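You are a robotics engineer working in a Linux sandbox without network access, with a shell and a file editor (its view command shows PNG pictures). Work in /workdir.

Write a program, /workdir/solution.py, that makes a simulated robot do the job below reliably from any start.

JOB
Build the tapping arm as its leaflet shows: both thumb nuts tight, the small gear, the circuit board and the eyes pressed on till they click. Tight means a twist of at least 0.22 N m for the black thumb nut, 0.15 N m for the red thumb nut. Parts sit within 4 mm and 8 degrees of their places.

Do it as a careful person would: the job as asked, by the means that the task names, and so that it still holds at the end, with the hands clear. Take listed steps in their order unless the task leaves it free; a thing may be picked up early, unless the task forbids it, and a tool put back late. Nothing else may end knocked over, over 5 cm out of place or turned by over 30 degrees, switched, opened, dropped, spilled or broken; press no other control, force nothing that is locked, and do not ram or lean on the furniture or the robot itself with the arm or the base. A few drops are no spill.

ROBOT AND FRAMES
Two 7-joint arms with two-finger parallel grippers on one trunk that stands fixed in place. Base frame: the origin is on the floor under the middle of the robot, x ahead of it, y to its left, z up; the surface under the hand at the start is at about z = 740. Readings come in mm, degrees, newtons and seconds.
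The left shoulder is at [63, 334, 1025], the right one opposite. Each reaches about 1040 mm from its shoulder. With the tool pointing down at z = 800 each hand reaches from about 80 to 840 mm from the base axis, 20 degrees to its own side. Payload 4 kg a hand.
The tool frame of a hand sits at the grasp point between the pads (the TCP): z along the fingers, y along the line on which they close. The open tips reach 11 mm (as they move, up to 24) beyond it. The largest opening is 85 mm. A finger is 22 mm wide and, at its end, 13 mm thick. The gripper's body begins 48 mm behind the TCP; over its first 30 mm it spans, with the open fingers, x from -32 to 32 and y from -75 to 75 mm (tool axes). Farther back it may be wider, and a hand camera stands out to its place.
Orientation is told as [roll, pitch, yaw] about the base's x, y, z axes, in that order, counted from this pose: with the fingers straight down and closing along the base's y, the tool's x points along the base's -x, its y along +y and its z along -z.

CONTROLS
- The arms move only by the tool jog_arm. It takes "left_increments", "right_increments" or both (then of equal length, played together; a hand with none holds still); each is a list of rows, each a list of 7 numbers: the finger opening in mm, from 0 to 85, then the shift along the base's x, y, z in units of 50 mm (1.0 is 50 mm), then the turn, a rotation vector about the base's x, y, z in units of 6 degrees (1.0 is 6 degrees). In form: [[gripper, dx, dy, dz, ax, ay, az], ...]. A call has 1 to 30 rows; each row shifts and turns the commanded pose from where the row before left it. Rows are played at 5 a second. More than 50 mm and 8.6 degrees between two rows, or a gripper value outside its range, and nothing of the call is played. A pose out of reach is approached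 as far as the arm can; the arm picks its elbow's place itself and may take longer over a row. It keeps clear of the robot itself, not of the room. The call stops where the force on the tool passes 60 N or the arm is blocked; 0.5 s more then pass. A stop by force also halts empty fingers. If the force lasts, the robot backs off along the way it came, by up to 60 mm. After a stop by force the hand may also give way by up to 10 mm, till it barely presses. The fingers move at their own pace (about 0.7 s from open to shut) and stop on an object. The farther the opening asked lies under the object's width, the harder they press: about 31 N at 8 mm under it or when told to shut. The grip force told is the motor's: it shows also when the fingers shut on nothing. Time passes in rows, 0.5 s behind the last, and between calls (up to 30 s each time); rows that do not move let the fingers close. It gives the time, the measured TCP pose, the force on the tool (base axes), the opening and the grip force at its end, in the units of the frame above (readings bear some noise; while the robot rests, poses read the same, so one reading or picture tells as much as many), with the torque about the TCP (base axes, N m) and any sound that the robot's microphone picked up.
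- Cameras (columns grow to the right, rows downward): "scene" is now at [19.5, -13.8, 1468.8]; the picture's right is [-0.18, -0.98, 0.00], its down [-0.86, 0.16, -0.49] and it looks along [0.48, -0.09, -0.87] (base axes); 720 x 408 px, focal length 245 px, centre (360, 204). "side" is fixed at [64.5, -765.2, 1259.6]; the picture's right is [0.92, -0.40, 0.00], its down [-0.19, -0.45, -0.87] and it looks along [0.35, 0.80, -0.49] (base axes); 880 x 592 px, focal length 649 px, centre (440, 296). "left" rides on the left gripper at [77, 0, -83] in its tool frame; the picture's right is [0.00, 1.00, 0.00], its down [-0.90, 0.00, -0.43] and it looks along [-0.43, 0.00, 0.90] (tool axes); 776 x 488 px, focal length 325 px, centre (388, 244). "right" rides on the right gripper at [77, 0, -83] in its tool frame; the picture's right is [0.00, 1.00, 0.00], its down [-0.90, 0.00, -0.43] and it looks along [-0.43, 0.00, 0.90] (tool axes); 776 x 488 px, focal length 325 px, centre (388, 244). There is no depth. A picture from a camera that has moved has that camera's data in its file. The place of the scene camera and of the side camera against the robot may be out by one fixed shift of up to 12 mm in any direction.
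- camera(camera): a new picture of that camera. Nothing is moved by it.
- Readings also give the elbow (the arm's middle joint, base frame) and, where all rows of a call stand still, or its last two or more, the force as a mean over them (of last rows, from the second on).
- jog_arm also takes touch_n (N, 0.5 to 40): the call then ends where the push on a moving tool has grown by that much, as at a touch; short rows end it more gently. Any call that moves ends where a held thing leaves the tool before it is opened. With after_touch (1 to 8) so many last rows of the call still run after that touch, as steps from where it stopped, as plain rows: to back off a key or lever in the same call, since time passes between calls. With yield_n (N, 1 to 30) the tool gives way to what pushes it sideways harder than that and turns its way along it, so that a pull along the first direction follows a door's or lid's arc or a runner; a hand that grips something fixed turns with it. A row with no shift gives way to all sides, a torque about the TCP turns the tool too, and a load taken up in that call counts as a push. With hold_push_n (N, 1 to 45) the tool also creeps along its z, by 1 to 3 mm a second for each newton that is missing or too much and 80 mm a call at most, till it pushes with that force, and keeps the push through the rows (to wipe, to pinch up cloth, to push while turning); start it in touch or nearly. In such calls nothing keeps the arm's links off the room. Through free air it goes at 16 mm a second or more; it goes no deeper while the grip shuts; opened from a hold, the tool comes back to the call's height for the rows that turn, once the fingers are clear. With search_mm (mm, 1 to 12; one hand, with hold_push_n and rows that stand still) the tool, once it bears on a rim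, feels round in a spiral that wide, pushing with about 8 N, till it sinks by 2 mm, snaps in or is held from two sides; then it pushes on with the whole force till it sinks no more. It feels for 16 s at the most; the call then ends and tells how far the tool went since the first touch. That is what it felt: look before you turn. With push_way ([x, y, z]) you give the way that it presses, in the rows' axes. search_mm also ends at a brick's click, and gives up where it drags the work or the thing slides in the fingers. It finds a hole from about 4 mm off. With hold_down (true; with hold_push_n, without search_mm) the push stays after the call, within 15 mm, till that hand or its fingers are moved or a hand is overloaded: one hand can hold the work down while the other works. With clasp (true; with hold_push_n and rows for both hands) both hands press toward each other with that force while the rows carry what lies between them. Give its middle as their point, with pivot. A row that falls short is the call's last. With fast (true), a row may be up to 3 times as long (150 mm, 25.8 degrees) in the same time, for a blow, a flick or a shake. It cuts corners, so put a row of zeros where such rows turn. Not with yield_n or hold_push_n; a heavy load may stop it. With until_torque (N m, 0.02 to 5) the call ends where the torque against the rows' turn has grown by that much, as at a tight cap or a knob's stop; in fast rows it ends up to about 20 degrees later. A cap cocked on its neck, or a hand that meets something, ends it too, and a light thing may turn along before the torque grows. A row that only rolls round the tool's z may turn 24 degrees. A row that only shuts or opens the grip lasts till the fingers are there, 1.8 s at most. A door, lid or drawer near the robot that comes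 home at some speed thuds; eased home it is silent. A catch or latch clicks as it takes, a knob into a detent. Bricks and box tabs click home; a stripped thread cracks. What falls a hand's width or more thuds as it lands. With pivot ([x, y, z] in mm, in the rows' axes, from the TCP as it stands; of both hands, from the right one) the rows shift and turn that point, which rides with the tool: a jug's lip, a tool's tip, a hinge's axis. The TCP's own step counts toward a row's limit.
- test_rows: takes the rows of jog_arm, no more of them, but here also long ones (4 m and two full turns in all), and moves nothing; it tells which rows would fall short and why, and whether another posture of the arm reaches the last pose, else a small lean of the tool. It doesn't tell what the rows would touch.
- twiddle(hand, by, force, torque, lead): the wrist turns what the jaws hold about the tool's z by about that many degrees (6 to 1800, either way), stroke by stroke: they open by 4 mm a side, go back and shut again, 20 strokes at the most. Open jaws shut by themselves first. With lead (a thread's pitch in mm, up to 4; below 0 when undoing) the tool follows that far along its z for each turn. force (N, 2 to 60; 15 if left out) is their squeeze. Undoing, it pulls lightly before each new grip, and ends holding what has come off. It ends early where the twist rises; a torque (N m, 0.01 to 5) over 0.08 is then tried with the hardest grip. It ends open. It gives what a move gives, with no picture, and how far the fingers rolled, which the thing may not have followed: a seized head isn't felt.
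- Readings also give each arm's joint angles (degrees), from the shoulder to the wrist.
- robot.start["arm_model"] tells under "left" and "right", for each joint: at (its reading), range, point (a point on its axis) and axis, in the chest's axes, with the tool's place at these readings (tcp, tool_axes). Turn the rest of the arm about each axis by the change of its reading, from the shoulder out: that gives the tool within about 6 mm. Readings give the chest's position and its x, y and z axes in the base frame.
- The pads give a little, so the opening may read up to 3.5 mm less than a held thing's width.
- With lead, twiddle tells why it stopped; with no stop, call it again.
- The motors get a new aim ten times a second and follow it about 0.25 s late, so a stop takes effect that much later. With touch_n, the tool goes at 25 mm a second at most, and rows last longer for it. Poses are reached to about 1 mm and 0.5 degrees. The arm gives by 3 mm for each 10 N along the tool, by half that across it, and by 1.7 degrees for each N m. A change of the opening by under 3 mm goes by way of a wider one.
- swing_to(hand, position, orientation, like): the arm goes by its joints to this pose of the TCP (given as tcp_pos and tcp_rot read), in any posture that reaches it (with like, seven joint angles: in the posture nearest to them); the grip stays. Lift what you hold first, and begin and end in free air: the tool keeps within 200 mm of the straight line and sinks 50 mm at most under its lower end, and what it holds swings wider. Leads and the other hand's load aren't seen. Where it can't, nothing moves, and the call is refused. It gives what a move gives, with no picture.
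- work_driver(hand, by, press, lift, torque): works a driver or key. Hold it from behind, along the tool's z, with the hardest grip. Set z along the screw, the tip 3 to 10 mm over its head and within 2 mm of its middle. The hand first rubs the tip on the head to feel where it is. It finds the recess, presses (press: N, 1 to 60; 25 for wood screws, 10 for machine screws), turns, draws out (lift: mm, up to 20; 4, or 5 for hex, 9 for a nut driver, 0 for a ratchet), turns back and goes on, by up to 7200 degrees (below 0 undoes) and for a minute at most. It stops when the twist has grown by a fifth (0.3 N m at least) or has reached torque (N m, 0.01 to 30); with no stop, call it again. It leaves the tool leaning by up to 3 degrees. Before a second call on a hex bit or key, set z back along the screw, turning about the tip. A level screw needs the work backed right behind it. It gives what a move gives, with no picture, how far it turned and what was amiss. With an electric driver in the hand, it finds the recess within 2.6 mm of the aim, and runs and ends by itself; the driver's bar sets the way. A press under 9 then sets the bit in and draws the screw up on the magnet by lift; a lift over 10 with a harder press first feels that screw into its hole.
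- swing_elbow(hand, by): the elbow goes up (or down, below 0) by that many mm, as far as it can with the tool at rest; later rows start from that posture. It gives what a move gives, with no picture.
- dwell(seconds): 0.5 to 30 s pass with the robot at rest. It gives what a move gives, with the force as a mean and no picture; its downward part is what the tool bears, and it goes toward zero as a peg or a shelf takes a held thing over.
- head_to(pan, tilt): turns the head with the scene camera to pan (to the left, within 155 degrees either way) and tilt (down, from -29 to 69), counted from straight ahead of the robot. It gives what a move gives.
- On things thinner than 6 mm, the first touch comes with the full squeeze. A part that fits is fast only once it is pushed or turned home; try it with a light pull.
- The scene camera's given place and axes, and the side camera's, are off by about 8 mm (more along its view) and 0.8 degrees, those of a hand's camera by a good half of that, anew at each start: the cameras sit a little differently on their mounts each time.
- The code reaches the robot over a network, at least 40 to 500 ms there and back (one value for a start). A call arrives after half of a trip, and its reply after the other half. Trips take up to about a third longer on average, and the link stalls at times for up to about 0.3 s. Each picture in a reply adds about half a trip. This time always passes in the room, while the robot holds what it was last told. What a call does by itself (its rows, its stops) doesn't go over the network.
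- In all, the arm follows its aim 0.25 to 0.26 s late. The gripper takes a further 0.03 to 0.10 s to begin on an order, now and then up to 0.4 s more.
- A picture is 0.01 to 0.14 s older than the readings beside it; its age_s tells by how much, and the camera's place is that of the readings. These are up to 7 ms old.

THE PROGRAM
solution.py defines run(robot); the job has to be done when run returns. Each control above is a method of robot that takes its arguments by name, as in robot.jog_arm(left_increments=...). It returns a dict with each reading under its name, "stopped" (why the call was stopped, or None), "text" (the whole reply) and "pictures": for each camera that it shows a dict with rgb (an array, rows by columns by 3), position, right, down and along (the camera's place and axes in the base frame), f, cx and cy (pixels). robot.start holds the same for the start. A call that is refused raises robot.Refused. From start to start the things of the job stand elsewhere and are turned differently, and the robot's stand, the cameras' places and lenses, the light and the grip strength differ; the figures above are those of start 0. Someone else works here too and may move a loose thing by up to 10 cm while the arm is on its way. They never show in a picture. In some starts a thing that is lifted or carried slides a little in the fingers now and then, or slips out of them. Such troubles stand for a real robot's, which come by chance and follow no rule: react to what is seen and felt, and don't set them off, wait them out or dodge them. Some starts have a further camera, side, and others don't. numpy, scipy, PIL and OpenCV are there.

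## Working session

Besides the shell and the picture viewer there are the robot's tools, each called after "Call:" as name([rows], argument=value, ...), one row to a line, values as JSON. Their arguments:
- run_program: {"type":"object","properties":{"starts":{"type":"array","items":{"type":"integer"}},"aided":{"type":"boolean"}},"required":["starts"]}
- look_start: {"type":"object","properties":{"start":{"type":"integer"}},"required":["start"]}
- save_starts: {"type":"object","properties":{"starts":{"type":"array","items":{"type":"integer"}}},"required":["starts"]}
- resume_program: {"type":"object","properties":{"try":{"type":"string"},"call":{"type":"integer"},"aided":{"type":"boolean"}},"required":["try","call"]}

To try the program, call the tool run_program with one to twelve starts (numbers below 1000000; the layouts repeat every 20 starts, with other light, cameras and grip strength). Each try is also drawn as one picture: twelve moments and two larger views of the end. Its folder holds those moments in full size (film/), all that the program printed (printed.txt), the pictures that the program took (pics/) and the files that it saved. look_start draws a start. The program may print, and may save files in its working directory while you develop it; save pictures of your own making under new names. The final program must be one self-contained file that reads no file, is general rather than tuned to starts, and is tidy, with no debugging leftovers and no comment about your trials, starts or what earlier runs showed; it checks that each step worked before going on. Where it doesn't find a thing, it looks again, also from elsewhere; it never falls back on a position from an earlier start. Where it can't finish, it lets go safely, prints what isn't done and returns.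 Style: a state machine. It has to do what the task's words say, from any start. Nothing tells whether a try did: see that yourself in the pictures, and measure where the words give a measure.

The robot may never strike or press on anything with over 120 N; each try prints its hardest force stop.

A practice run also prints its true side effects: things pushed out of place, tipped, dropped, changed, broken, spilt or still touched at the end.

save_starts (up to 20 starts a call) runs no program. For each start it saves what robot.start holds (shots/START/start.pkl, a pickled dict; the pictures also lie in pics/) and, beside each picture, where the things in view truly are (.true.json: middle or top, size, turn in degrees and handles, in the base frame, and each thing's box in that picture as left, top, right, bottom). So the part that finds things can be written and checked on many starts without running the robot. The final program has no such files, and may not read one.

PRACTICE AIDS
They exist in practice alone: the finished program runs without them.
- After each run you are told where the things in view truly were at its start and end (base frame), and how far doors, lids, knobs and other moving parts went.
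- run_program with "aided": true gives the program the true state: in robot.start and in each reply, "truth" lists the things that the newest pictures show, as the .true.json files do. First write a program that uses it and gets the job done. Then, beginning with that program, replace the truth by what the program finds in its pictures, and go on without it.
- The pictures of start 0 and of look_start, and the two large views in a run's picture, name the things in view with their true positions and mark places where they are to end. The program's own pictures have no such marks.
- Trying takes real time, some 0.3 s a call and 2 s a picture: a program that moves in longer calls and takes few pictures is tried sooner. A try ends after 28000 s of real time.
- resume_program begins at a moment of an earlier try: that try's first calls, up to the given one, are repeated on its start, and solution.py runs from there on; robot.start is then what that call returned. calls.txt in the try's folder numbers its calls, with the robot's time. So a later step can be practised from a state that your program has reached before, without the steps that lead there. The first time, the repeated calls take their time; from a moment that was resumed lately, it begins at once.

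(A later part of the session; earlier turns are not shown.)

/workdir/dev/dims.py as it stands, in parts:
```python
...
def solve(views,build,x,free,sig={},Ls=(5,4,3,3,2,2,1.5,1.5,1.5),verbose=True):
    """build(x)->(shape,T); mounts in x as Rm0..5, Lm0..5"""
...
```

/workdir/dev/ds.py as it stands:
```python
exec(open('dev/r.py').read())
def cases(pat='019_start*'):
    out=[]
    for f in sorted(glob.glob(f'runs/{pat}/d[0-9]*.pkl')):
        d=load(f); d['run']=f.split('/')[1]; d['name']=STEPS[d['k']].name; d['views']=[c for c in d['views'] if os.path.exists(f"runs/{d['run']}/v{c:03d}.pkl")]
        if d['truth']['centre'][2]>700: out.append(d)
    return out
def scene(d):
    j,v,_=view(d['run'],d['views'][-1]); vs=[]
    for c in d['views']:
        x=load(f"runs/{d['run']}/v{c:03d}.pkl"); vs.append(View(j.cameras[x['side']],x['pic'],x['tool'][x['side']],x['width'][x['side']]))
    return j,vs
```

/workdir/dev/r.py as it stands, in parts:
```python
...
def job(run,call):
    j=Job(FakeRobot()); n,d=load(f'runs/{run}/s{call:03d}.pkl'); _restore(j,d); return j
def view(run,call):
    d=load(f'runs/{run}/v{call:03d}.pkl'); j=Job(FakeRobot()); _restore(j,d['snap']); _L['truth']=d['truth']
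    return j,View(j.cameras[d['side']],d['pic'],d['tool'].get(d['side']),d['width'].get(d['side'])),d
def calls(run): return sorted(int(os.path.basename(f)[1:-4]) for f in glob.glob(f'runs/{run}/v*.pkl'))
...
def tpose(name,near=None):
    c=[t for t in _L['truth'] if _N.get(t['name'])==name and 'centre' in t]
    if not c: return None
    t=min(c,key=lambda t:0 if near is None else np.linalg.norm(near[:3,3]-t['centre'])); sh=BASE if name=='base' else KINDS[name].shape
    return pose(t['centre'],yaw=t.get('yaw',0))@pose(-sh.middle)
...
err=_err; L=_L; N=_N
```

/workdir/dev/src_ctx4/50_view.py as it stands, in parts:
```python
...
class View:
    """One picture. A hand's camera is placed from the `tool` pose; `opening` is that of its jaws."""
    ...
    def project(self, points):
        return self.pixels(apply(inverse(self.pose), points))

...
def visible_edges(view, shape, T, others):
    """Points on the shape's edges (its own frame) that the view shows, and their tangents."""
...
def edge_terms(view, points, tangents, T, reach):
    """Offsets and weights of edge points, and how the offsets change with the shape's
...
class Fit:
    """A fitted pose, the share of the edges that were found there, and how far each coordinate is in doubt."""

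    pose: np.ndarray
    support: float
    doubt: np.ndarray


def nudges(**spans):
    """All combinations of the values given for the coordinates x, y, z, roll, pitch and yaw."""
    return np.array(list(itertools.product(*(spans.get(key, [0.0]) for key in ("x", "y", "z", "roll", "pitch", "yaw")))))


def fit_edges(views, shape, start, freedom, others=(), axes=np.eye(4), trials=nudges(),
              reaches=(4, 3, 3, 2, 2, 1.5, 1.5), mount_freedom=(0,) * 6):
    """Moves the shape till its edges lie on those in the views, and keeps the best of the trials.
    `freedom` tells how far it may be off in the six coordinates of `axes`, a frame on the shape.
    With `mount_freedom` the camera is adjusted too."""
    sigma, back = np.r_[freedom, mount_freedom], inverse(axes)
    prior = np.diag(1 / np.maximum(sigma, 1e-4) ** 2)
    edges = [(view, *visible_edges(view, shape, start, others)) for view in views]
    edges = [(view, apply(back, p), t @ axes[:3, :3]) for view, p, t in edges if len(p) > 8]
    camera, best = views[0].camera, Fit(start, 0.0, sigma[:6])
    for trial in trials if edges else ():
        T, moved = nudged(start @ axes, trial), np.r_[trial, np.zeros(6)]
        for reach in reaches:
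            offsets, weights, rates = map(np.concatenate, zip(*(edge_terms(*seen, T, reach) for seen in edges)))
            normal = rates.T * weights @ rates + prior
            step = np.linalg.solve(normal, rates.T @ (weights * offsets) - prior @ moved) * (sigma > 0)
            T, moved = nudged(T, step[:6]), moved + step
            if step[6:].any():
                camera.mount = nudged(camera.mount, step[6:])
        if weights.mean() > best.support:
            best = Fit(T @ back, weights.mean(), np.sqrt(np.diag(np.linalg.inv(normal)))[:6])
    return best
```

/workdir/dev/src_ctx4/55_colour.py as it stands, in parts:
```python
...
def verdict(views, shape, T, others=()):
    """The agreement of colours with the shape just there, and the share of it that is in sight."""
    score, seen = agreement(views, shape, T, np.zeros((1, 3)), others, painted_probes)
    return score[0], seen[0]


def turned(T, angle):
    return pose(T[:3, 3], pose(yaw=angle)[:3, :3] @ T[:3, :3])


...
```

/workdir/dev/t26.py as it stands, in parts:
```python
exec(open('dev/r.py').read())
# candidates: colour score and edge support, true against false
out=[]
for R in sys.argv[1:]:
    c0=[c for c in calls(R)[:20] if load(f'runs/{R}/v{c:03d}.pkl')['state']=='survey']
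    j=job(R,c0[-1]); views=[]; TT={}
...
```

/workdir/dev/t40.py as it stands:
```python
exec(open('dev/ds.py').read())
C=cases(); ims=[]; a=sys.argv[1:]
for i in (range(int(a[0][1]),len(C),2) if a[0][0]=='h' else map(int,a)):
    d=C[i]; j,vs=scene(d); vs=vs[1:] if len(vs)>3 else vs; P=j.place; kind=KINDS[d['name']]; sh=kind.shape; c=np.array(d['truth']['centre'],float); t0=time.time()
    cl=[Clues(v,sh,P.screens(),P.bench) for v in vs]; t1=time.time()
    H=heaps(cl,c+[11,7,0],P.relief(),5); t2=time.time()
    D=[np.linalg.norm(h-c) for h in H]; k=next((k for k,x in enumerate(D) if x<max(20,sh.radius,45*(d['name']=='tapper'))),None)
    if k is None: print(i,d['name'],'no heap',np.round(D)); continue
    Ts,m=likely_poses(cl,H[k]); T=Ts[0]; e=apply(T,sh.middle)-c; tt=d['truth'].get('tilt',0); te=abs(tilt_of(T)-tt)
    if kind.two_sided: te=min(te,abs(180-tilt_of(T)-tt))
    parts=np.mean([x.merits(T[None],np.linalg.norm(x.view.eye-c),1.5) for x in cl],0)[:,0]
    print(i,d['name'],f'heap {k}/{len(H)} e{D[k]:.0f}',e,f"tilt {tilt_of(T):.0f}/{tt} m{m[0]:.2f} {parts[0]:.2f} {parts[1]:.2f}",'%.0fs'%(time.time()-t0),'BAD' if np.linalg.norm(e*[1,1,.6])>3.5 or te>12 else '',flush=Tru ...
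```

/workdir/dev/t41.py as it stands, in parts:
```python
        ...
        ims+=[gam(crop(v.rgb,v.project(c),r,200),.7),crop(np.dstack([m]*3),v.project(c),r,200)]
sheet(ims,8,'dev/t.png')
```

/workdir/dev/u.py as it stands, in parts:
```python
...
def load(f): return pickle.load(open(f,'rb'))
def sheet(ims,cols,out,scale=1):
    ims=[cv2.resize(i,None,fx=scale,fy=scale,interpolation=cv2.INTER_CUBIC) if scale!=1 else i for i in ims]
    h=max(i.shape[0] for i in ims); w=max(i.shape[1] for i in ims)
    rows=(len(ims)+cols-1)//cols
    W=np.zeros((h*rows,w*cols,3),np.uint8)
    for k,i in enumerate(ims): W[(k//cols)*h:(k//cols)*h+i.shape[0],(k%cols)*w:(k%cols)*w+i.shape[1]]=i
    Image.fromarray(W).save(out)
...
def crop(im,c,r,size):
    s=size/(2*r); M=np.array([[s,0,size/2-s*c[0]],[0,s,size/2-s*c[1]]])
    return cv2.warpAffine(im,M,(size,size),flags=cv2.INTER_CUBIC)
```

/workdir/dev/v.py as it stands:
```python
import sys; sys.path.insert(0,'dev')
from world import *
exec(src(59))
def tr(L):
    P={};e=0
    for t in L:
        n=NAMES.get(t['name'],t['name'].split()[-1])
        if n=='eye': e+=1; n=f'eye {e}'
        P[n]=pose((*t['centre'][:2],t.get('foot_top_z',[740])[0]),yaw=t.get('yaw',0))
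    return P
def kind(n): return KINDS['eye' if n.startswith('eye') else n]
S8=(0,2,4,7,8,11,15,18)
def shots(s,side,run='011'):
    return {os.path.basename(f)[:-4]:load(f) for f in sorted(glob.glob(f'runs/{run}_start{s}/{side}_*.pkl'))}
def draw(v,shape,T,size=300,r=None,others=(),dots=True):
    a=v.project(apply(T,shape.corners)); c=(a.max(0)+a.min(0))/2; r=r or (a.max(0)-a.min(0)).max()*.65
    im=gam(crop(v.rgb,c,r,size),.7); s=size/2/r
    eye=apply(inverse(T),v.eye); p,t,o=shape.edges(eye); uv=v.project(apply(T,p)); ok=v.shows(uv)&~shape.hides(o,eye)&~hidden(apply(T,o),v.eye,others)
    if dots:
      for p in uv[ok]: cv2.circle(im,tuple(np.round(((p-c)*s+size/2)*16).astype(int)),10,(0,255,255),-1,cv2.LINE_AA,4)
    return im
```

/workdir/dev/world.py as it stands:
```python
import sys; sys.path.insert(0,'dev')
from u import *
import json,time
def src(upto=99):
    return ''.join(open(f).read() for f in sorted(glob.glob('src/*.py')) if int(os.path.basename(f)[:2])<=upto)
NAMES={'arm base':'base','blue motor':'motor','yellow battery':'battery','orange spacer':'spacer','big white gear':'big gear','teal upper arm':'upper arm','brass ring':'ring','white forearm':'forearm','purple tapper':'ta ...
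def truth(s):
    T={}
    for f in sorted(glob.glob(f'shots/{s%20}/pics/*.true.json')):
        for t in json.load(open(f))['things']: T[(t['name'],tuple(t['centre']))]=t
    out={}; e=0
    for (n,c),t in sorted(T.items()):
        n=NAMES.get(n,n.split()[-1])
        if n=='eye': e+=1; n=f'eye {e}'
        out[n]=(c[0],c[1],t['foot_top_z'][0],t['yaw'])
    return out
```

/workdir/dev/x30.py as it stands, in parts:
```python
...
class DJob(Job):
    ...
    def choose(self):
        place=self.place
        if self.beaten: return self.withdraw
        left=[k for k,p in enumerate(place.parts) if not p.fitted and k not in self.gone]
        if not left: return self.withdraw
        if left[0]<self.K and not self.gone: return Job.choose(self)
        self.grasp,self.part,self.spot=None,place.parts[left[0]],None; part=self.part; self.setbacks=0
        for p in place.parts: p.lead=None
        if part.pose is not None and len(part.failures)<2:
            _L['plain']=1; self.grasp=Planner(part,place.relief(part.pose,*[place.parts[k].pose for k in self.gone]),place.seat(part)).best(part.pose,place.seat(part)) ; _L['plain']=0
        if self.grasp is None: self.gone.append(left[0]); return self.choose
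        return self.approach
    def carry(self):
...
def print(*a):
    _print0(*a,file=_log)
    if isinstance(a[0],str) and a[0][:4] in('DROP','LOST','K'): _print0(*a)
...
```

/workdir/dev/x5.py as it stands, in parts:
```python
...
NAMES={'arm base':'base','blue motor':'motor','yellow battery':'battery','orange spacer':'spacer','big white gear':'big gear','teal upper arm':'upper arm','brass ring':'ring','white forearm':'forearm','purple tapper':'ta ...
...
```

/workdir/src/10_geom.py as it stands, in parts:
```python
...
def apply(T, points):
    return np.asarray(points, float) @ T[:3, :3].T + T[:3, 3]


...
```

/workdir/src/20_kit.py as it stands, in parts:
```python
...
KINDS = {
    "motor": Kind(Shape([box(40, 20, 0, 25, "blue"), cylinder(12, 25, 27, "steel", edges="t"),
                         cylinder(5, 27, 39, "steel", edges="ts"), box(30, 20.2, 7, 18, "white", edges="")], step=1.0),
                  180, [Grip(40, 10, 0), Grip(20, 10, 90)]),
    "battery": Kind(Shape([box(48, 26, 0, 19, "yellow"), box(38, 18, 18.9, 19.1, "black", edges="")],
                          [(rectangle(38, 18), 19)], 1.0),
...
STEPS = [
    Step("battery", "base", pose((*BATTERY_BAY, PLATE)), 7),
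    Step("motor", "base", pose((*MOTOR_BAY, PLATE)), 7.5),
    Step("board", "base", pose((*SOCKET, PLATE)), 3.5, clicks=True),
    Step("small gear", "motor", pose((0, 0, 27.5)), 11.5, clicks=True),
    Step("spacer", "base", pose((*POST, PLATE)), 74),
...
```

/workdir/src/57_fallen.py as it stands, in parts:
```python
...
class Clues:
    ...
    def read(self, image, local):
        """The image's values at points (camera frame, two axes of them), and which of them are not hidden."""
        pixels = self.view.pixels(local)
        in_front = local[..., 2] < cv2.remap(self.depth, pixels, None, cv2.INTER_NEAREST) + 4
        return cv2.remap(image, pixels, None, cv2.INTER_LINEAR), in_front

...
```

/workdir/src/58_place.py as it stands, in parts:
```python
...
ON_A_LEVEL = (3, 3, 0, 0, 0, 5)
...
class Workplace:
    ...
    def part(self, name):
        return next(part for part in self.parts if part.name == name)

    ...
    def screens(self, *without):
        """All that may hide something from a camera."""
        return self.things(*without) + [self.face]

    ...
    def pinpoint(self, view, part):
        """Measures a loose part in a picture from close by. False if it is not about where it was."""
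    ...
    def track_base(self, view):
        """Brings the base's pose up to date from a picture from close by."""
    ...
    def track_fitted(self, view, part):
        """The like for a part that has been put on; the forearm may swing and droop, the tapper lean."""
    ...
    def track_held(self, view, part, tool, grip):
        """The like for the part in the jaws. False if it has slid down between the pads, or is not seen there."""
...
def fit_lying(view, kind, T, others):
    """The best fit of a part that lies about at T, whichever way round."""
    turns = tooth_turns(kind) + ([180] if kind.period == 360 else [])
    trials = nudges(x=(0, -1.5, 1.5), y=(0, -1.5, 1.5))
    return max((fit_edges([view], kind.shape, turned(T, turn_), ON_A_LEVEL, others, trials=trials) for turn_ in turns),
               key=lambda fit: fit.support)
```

```bash
cd /workdir && cat > dev/t43.py <<'E'
exec(open('dev/r.py').read())
# replay of close-up measurements: python dev/t43.py NAMES(comma) RUNGLOB
import collections
names=sys.argv[1].split(','); out=collections.defaultdict(list); S={}
_f=fit_edges
def fit_edges(*a,**k):
    f=_f(*a,**k); n=next((n for n,x in KINDS.items() if x.shape is a[1]),'base'); S[n]=max(S.get(n,0),f.support); return f
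for R in sorted(sum([glob.glob('runs/'+g) for g in sys.argv[2:]],[])):
    R=R.split('/')[1]
    for c in calls(R):
        d=load(f'runs/{R}/v{c:03d}.pkl'); k=d['snap']['part']
        if k is None or STEPS[k].name not in names or d['state'] not in('approach','align','confirm'): continue
        j,v,d=view(R,c); P=j.place; part=j.part; S.clear()
        if part.pose is None: continue
        if d['state']=='approach':
            T0=part.pose; ok=P.pinpoint(v,part)
        elif d['state']=='align': ok=P.track_held(v,part,d['tool'][d['side']],j.grasp.grip)
        else: P.track_base(v); ok=P.track_fitted(v,part)
        col=verdict([v],part.shape,part.pose,P.screens(part.pose,P.block))[0] if part.pose is not None else 0
        e=err(part.name,part.pose).split(':')[1].replace(' ]',']').replace('[ ','[').replace('  ',' ')
        out[part.name,d['state']].append(f"{R[1:3]}.{R[9:]}/{c}{'' if ok else ' NO'} s{100*S.get(part.name,0):.0f} c{100*col:.0f} {e}")
for k,v in out.items(): print(k,' | '.join(v))
E
python dev/t43.py board,motor '018_*' ; python dev/t26.py 018_start4 018_start6 018_start8 018_start14 018_start19 | grep -E "^(board|motor|tapper)"
```

```text
('motor', 'approach') 18.12/118 s43 c80 [0.2 0.2 0.5] y-0.1 | 18.14/99 s45 c77 [-0.2 -0.3 0.5] y0.1 | 18.15/103 s37 c80 [-0.3 0.3 0.5] y1.6 | 18.19/101 s53 c85 [-0.2 0.6 0.5] y0.1 | 18.4/100 s59 c90 [0.5 0.6 0.5] y-0.9 | 18.4/114 s42 c75 [-0.8 -0.1 0.5] y1.8 | 18.5/103 s51 c75 [-0.2 0.  0.5] y0.6 | 18.6/105 s42 c83 [1.4 1.1 0.5] y-0.0 | 18.8/103 s49 c76 [-0.3 -1.  0.5] y0.3
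('motor', 'align') 18.12/126 s52 c79 [-0.9 -0.4 0.1] y-0.5 t0/1 | 18.14/107 s38 c84 [-0.7 0.8 -0.2] y-0.3 | 18.15/111 s46 c82 [-0.3 -0. -0.6] y-0.4 | 18.19/109 s47 c77 [-1.  0.1 -0.8] y-0.6 | 18.4/122 s48 c81 [-0.2 0.4 0.2] y0.6 | 18.5/111 s43 c82 [0.2 -0.3 0.3] y0.1 | 18.6/113 s55 c78 [1.4 -0.  0.3] y-0.2 | 18.8/111 s48 c79 [-1.7 0. -0.8] y-0.1
('motor', 'confirm') 18.12/135 s42 c87 [-0.1 -0.3 0.5] y-1.0 | 18.14/116 s50 c83 [0.2 0.2 0.5] y0.3 | 18.15/120 s44 c88 [-0.2 -0.4 0.5] y0.1 | 18.19/120 s49 c88 [-0.4 -0.2 0.5] y0.5 | 18.4/130 s48 c88 [-0.6 0.3 0.5] y0.5 | 18.5/118 s52 c89 [0.1 -0.7 0.5] y-0.0 | 18.6/122 s48 c82 [0.1 0.3 0.5] y0.6 | 18.8/119 s49 c87 [-1.4 0.7 0.5] y0.2
('board', 'approach') 18.12/139 s74 c83 [-0.1 0.5 -0.] y0.1 | 18.14/120 s55 c77 [0.8 0.3 -0.] y0.5 | 18.15/124 s52 c84 [0.3 0.4 -0.] y-0.3 | 18.15/141 s61 c77 [-0.1 -0.2 -0.1] y-0.3 | 18.19/124 s73 c80 [-0.1 0.1 -0.] y-0.1 | 18.4/134 s71 c75 [0.3 0.1 -0.] y0.1 | 18.5/122 s51 c77 [1.3 0. -0.] y0.3 | 18.6/126 s54 c78 [-0.4 0.7 -0.] y0.1 | 18.8/124 s75 c71 [-0.5 -0.2 -0.] y0.4 | 18.8/138 s62 c77 [-0.1 0.1 -0.1] y0.0
('board', 'align') 18.14/128 s48 c76 [-0.1 1. -0.7] y0.6 t4/0 | 18.15/149 s54 c77 [0.3 0.4 -0.4] y0.6 | 18.19/132 s62 c80 [0.5 0.2 0.2] y0.3 | 18.4/142 s58 c77 [-0.3 0.7 -0.7] y-0.4 | 18.5/130 s65 c81 [0.3 -0.4 -0.6] y-0.4 | 18.6/134 s63 c75 [-1.2 0.9 -0.6] y-0.6 | 18.8/146 s60 c79 [0.1 0.9 -0.5] y0.3
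('board', 'confirm') 18.14/136 s65 c84 [0.5 0.5 -0.1] y-0.7 | 18.15/156 s63 c83 [-0.4 -0.2 -0.] y-0.4 | 18.19/141 s61 c86 [0.3 -0.1 -0.] y0.1 | 18.4/150 s72 c85 [0.2 0. -0.1] y0.2 | 18.6/140 s67 c82 [-0.4 0.2 -0.1] y0.1 | 18.8/154 s68 c85 [-0.4 -0.4 -0.] y0.5
motor T 77/67 66/56 59/44 67/52 62/49  F 
board T 71/77 53/46 67/60 55/44 78/76  F 
tapper T 51/35 56/39 51/36 52/36 55/36  F 35/24?
```

```bash
cd /workdir && python dev/t43.py "upper arm" '018_*' '019_*' | grep approach | tr '|' '\n' | cut -c1-60 | paste - - - ; grep -n -A6 "upper arm" runs/019_start30/log.txt | head -20 | cut -c1-150; grep -n -A8 "== ring" runs/019_start37/log.txt | head -20 | cut -c1-150
```

```text
('upper arm', 'approach') 18.14/208 s65 c83 [0.2 -0.3 0.] y-	 18.15/233 s75 c90 [-0.9 0.3 0.] y-0.1 	 18.15/303 s71 c90 [-0.1 0.  0.] y-0.0 
 18.19/233 s68 c96 [-0. -0.3 0.] y-0.1 	 18.4/212 s58 c88 [0.1 0.1 0.] y0.2 	 18.6/213 s65 c94 [-0.4 0.3 0.] y0.3 
 18.8/224 s65 c83 [-0.2 0.6 0.] y0.4 	 18.8/243 s57 c93 [-0.3 0.5 -0.] y-0.2 	 19.21/294 s66 c85 [0.1 -0.8 0.] y-0.2 
 19.22/216 s67 c95 [0.9 -0.1 0.] y0.0 	 19.23/222 s74 c92 [-0.  0.3 0.] y0.1 	 19.24/216 s62 c86 [0.4 0. 0.] y0.3 
 19.27/216 s67 c82 [0.1 0. 0.] y0.2 	 19.28/255 s59 c82 [-0.2 -0.  0.] y0.3 	 19.29/209 s60 c92 [0.8 -1.2 0.] y-0.4 
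 19.30/216 s39 c84 [0.6 -0.8 0.] y179.8 	 19.30/220 s51 c86 [0.3 0.1 0.] y179.9 	 19.30/240 s57 c88 [-0.3 -0.1 0.] y179.6 
 19.30/280 s55 c84 [0.4 -0.  0.] y179.9 	 19.30/321 s57 c84 [0.2 0.1 0.] y179.6 	 19.30/364 s55 c81 [-0.3 0.  0.] y-179.7 
 19.30/403 s56 c86 [-0.4 0.1 0.] y-179.9 	 19.30/446 s52 c81 [0.5 0. 0.] y180.0 	 19.31/264 s67 c83 [-0.6 -0.7 0.] y0.1 
 19.33/264 s56 c79 [0.8 -0.4 0.] y0.2 	 19.36/228 s59 c81 [-0.3 -0.5 0.] y-0.1 	 19.37/251 s64 c91 [0.3 -0.1 0.] y-0.5
52:209 choose == upper arm right 5.5 w20 lean 32  
53:209 approach upper arm:[ 0.6 -0.8  0. ] y179.8 upp=0.39 
54:216 choose == upper arm right 0.7 w20 lean 0  
55:216 approach upper arm:[0.3 0.1 0. ] y179.9 upp=0.51 
56-220 take w20.2  
57:227 align upper arm:[-0.5  0.3 -3.6] y179.8 t3/0 base:[ 0.1 -0.   0.2] y-0.2 upp=0.48 bas=0.43 
58:align: the upper arm has slid in the jaws
59-228 recover   
60-229 take_back   
61-    > 234 jog_arm TOUCH 
62-233 set_down   
63:236 choose == upper arm right 0.7 w20 lean 0  
64:236 approach upper arm:[-0.3 -0.1  0. ] y179.6 upp=0.57 
65-240 take w20.0  
66:247 align upper arm:[-0.8 -0.2 -1. ] y-180.0 base:[-0.   0.2  0.2] y-0.2 upp=0.47 bas=0.36 
67-    > 250 jog_arm TOUCH 
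68-    > 252 jog_arm TOUCH 
69-    > 254 jog_arm TOUCH 
70-249 lower gap 33.8 F[-0.9 -0.2  0.5]  
71:lower: the upper arm stopped 33.8 mm short
79:270 choose == ring left 0.6 w24 lean 0  
80-270 approach ring:- rin=0.50 
81-approach: a part is not where it was
82-277 recover   
83-279 choose   
84-279 search  rin=0.68 
85:283 choose == ring left 0.6 w24 lean 0  
86-283 approach ring:- rin=0.50 
87-approach: a part is not where it was
88-287 recover   
89-289 choose   
90-289 search  rin=0.64 
91:293 choose == ring left 0.6 w24 lean 0  
92-293 approach ring:- rin=0.51 
93-approach: a part is not where it was
94-297 recover   
95-299 choose   
96-299 search  rin=0.63 
97:303 choose == ring left 0.6 w24 lean 0  
98-303 approach ring:- rin=0.51 
```

```bash
cd /workdir && cat > dev/t44.py <<'E'
exec(open('dev/r.py').read())
ims=[]
for R,c in(('019_start30',216),('019_start30',220),('019_start24',216),('019_start37',277)):
    j,v,d=view(R,c); p=j.part; T=p.pose
    q=v.project(apply(T,p.shape.middle)); ims.append(crop(gam(v.rgb),q,190 if p.name!='ring' else 90,420))
    if p.name=='upper arm':
        for a in(0,180):
            f=fit_edges([v],p.shape,turned(T,a),ON_A_LEVEL,j.place.screens(T),trials=nudges(x=(0,-1.5,1.5),y=(0,-1.5,1.5)))
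            pts,t=visible_edges(v,p.shape,f.pose,[]); pin=pts[:,2]>13.5; hole=np.hypot(pts[:,0]+55,pts[:,1])<5; w=edge_terms(v,pts,t,f.pose,1.5)[1]
            print(R,c,a,err(p.name,f.pose),'%.3f'%f.support,'%.2f'%verdict([v],p.shape,f.pose)[0],pin.sum(),'%.2f'%w[pin].mean(),hole.sum(),'%.2f'%w[hole].mean())
sheet(ims,4,'dev/t.png')
E
python dev/t44.py
```

```text
019_start30 216 0 upper arm:[ 0.8 -0.7  0. ] y-0.2 0.409 0.91 48 0.39 23 0.17
019_start30 216 180 upper arm:[ 0.7 -0.7  0. ] y179.8 0.405 0.84 0 nan 23 0.06
019_start30 220 0 upper arm:[ 0.4 -0.5  0. ] y179.8 0.528 0.84 0 nan 23 0.00
019_start30 220 180 upper arm:[ 0.4 -0.4  0. ] y-0.2 0.512 0.88 48 0.39 23 0.01
019_start24 216 0 upper arm:[0.5 0.  0. ] y0.3 0.624 0.86 48 0.34 23 0.49
019_start24 216 180 upper arm:[0.5 0.  0. ] y-179.7 0.599 0.79 22 0.00 23 0.14/workdir/dev/t44.py:10: RuntimeWarning: Mean of empty slice.
  print(R,c,a,err(p.name,f.pose),'%.3f'%f.support,'%.2f'%verdict([v],p.shape,f.pose)[0],pin.sum(),'%.2f'%w[pin].mean(),hole.sum(),'%.2f'%w[hole].mean())
numpy/_core/_methods.py:144: RuntimeWarning: invalid value encountered in scalar divide
  ret = ret.dtype.type(ret / rcount)
```

View /workdir/dev/t.png

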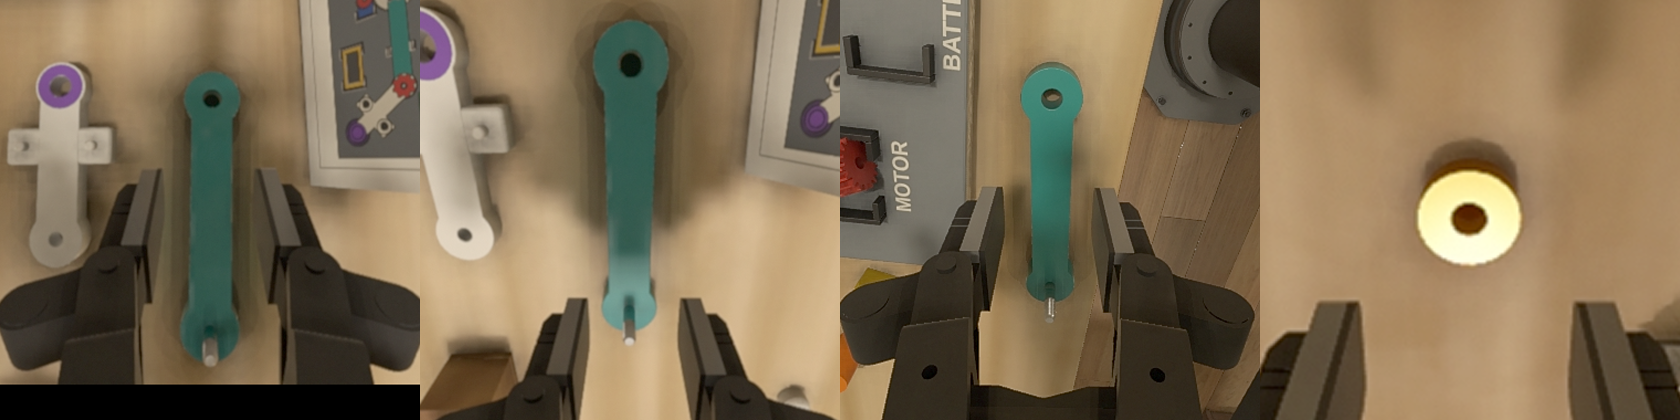

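```bash
cd /workdir && python - <<'E'
import re
f='src/50_view.py'; s=open(f).read()
s=s.replace('''    """A fitted pose, the share of the edges that were found there, and how far each coordinate is in doubt."""

    pose: np.ndarray
    support: float
    doubt: np.ndarray
''','''    """A fitted pose, and the share and the number of the edge points that were found there."""

    pose: np.ndarray
    support: float
    count: float
''').replace("Fit(start, 0.0, sigma[:6])","Fit(start, 0.0, 0.0)").replace("Fit(T @ back, weights.mean(), np.sqrt(np.diag(np.linalg.inv(normal)))[:6])","Fit(T @ back, weights.mean(), weights.sum())")
s=s.replace('''            normal = rates.T * weights @ rates + prior
            step = np.linalg.solve(normal, rates.T @ (weights * offsets) - prior @ moved) * (sigma > 0)
''','''            normal = rates.T * weights @ rates + prior
            step = np.linalg.solve(normal, rates.T @ (weights * offsets) - prior @ moved) * (sigma > 0)
''')
open(f,'w').write(s)
E
cat > dev/t45.py <<'E'
exec(open('dev/r.py').read())
A=[];rad=[]
for R in sorted(glob.glob('runs/018_*')+glob.glob('runs/019_*')):
    R=R.split('/')[1]; row=[]
    for c in calls(R):
        d=load(f'runs/{R}/v{c:03d}.pkl'); k=d['snap']['part']
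        if not(d['state']=='survey' or d['state']=='approach' and k==6): continue
        j,v,d=view(R,c)
        if d['state']=='survey':
            c0=[x for x in calls(R)[:20] if x>=c and load(f'runs/{R}/v{x:03d}.pkl')['state']=='survey'][-1]; j=job(R,c0); v=View(j.cameras[d['side']],d['pic'],d['tool'][d['side']],d['width'][d['side']])
        T=tpose('upper arm'); sh=KINDS['upper arm'].shape
        if T is None or T[2,3]>745 or verdict([v],sh,T,[j.place.face])[1]<.9 or np.linalg.norm(v.eye-T[:3,3])>380: continue
        F=[fit_edges([v],sh,turned(T,a),ON_A_LEVEL,[j.place.face],trials=nudges(x=(0,-1.5,1.5),y=(0,-1.5,1.5))) for a in(0,180)]
        cv=[verdict([v],sh,f.pose)[0] for f in F]
        A.append((F[0].support-F[1].support,F[0].count-F[1].count,cv[0]-cv[1],d['state']=='approach',np.linalg.norm(v.eye-T[:3,3])))
A=np.array(A)
for m in(0,1):
    B=A[A[:,3]==m]; print(len(B))
    for n,x in(('sup',B[:,0]*100),('count',B[:,1]),('col',B[:,2]*100),('both',B[:,1]+200*B[:,2])): print(n,np.sort(x)[:8],np.median(x))
E
python dev/t45.py
```

```text
45
sup [-0.4  0.3  0.4  2.1  3.   3.   3.1  3.2] 6.269817815028733
count [ 0.2  5.3 10.2 10.3 11.3 13.4 16.1 16.2] 31.44521689400773
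col [-7.2 -1.3 -1.2 -0.8 -0.6 -0.2  0.6  1.3] 6.683438427788491
both [17.3 18.  18.2 21.4 22.2 22.3 23.5 25.9] 41.916519164424585
27
sup [-3.  -2.3 -1.9 -1.8 -1.7 -0.6 -0.5 -0. ] 5.560416792237566
count [ 1.5  3.2  3.3  4.4  4.7  7.6  8.8 13.5] 17.872991344646238
col [-3.4  0.7  3.   3.3  3.5  3.7  4.2  4.4] 6.122897916794045
both [11.5 14.9 17.4 20.1 22.6 24.2 24.3 24.4] 30.531202108676496
```

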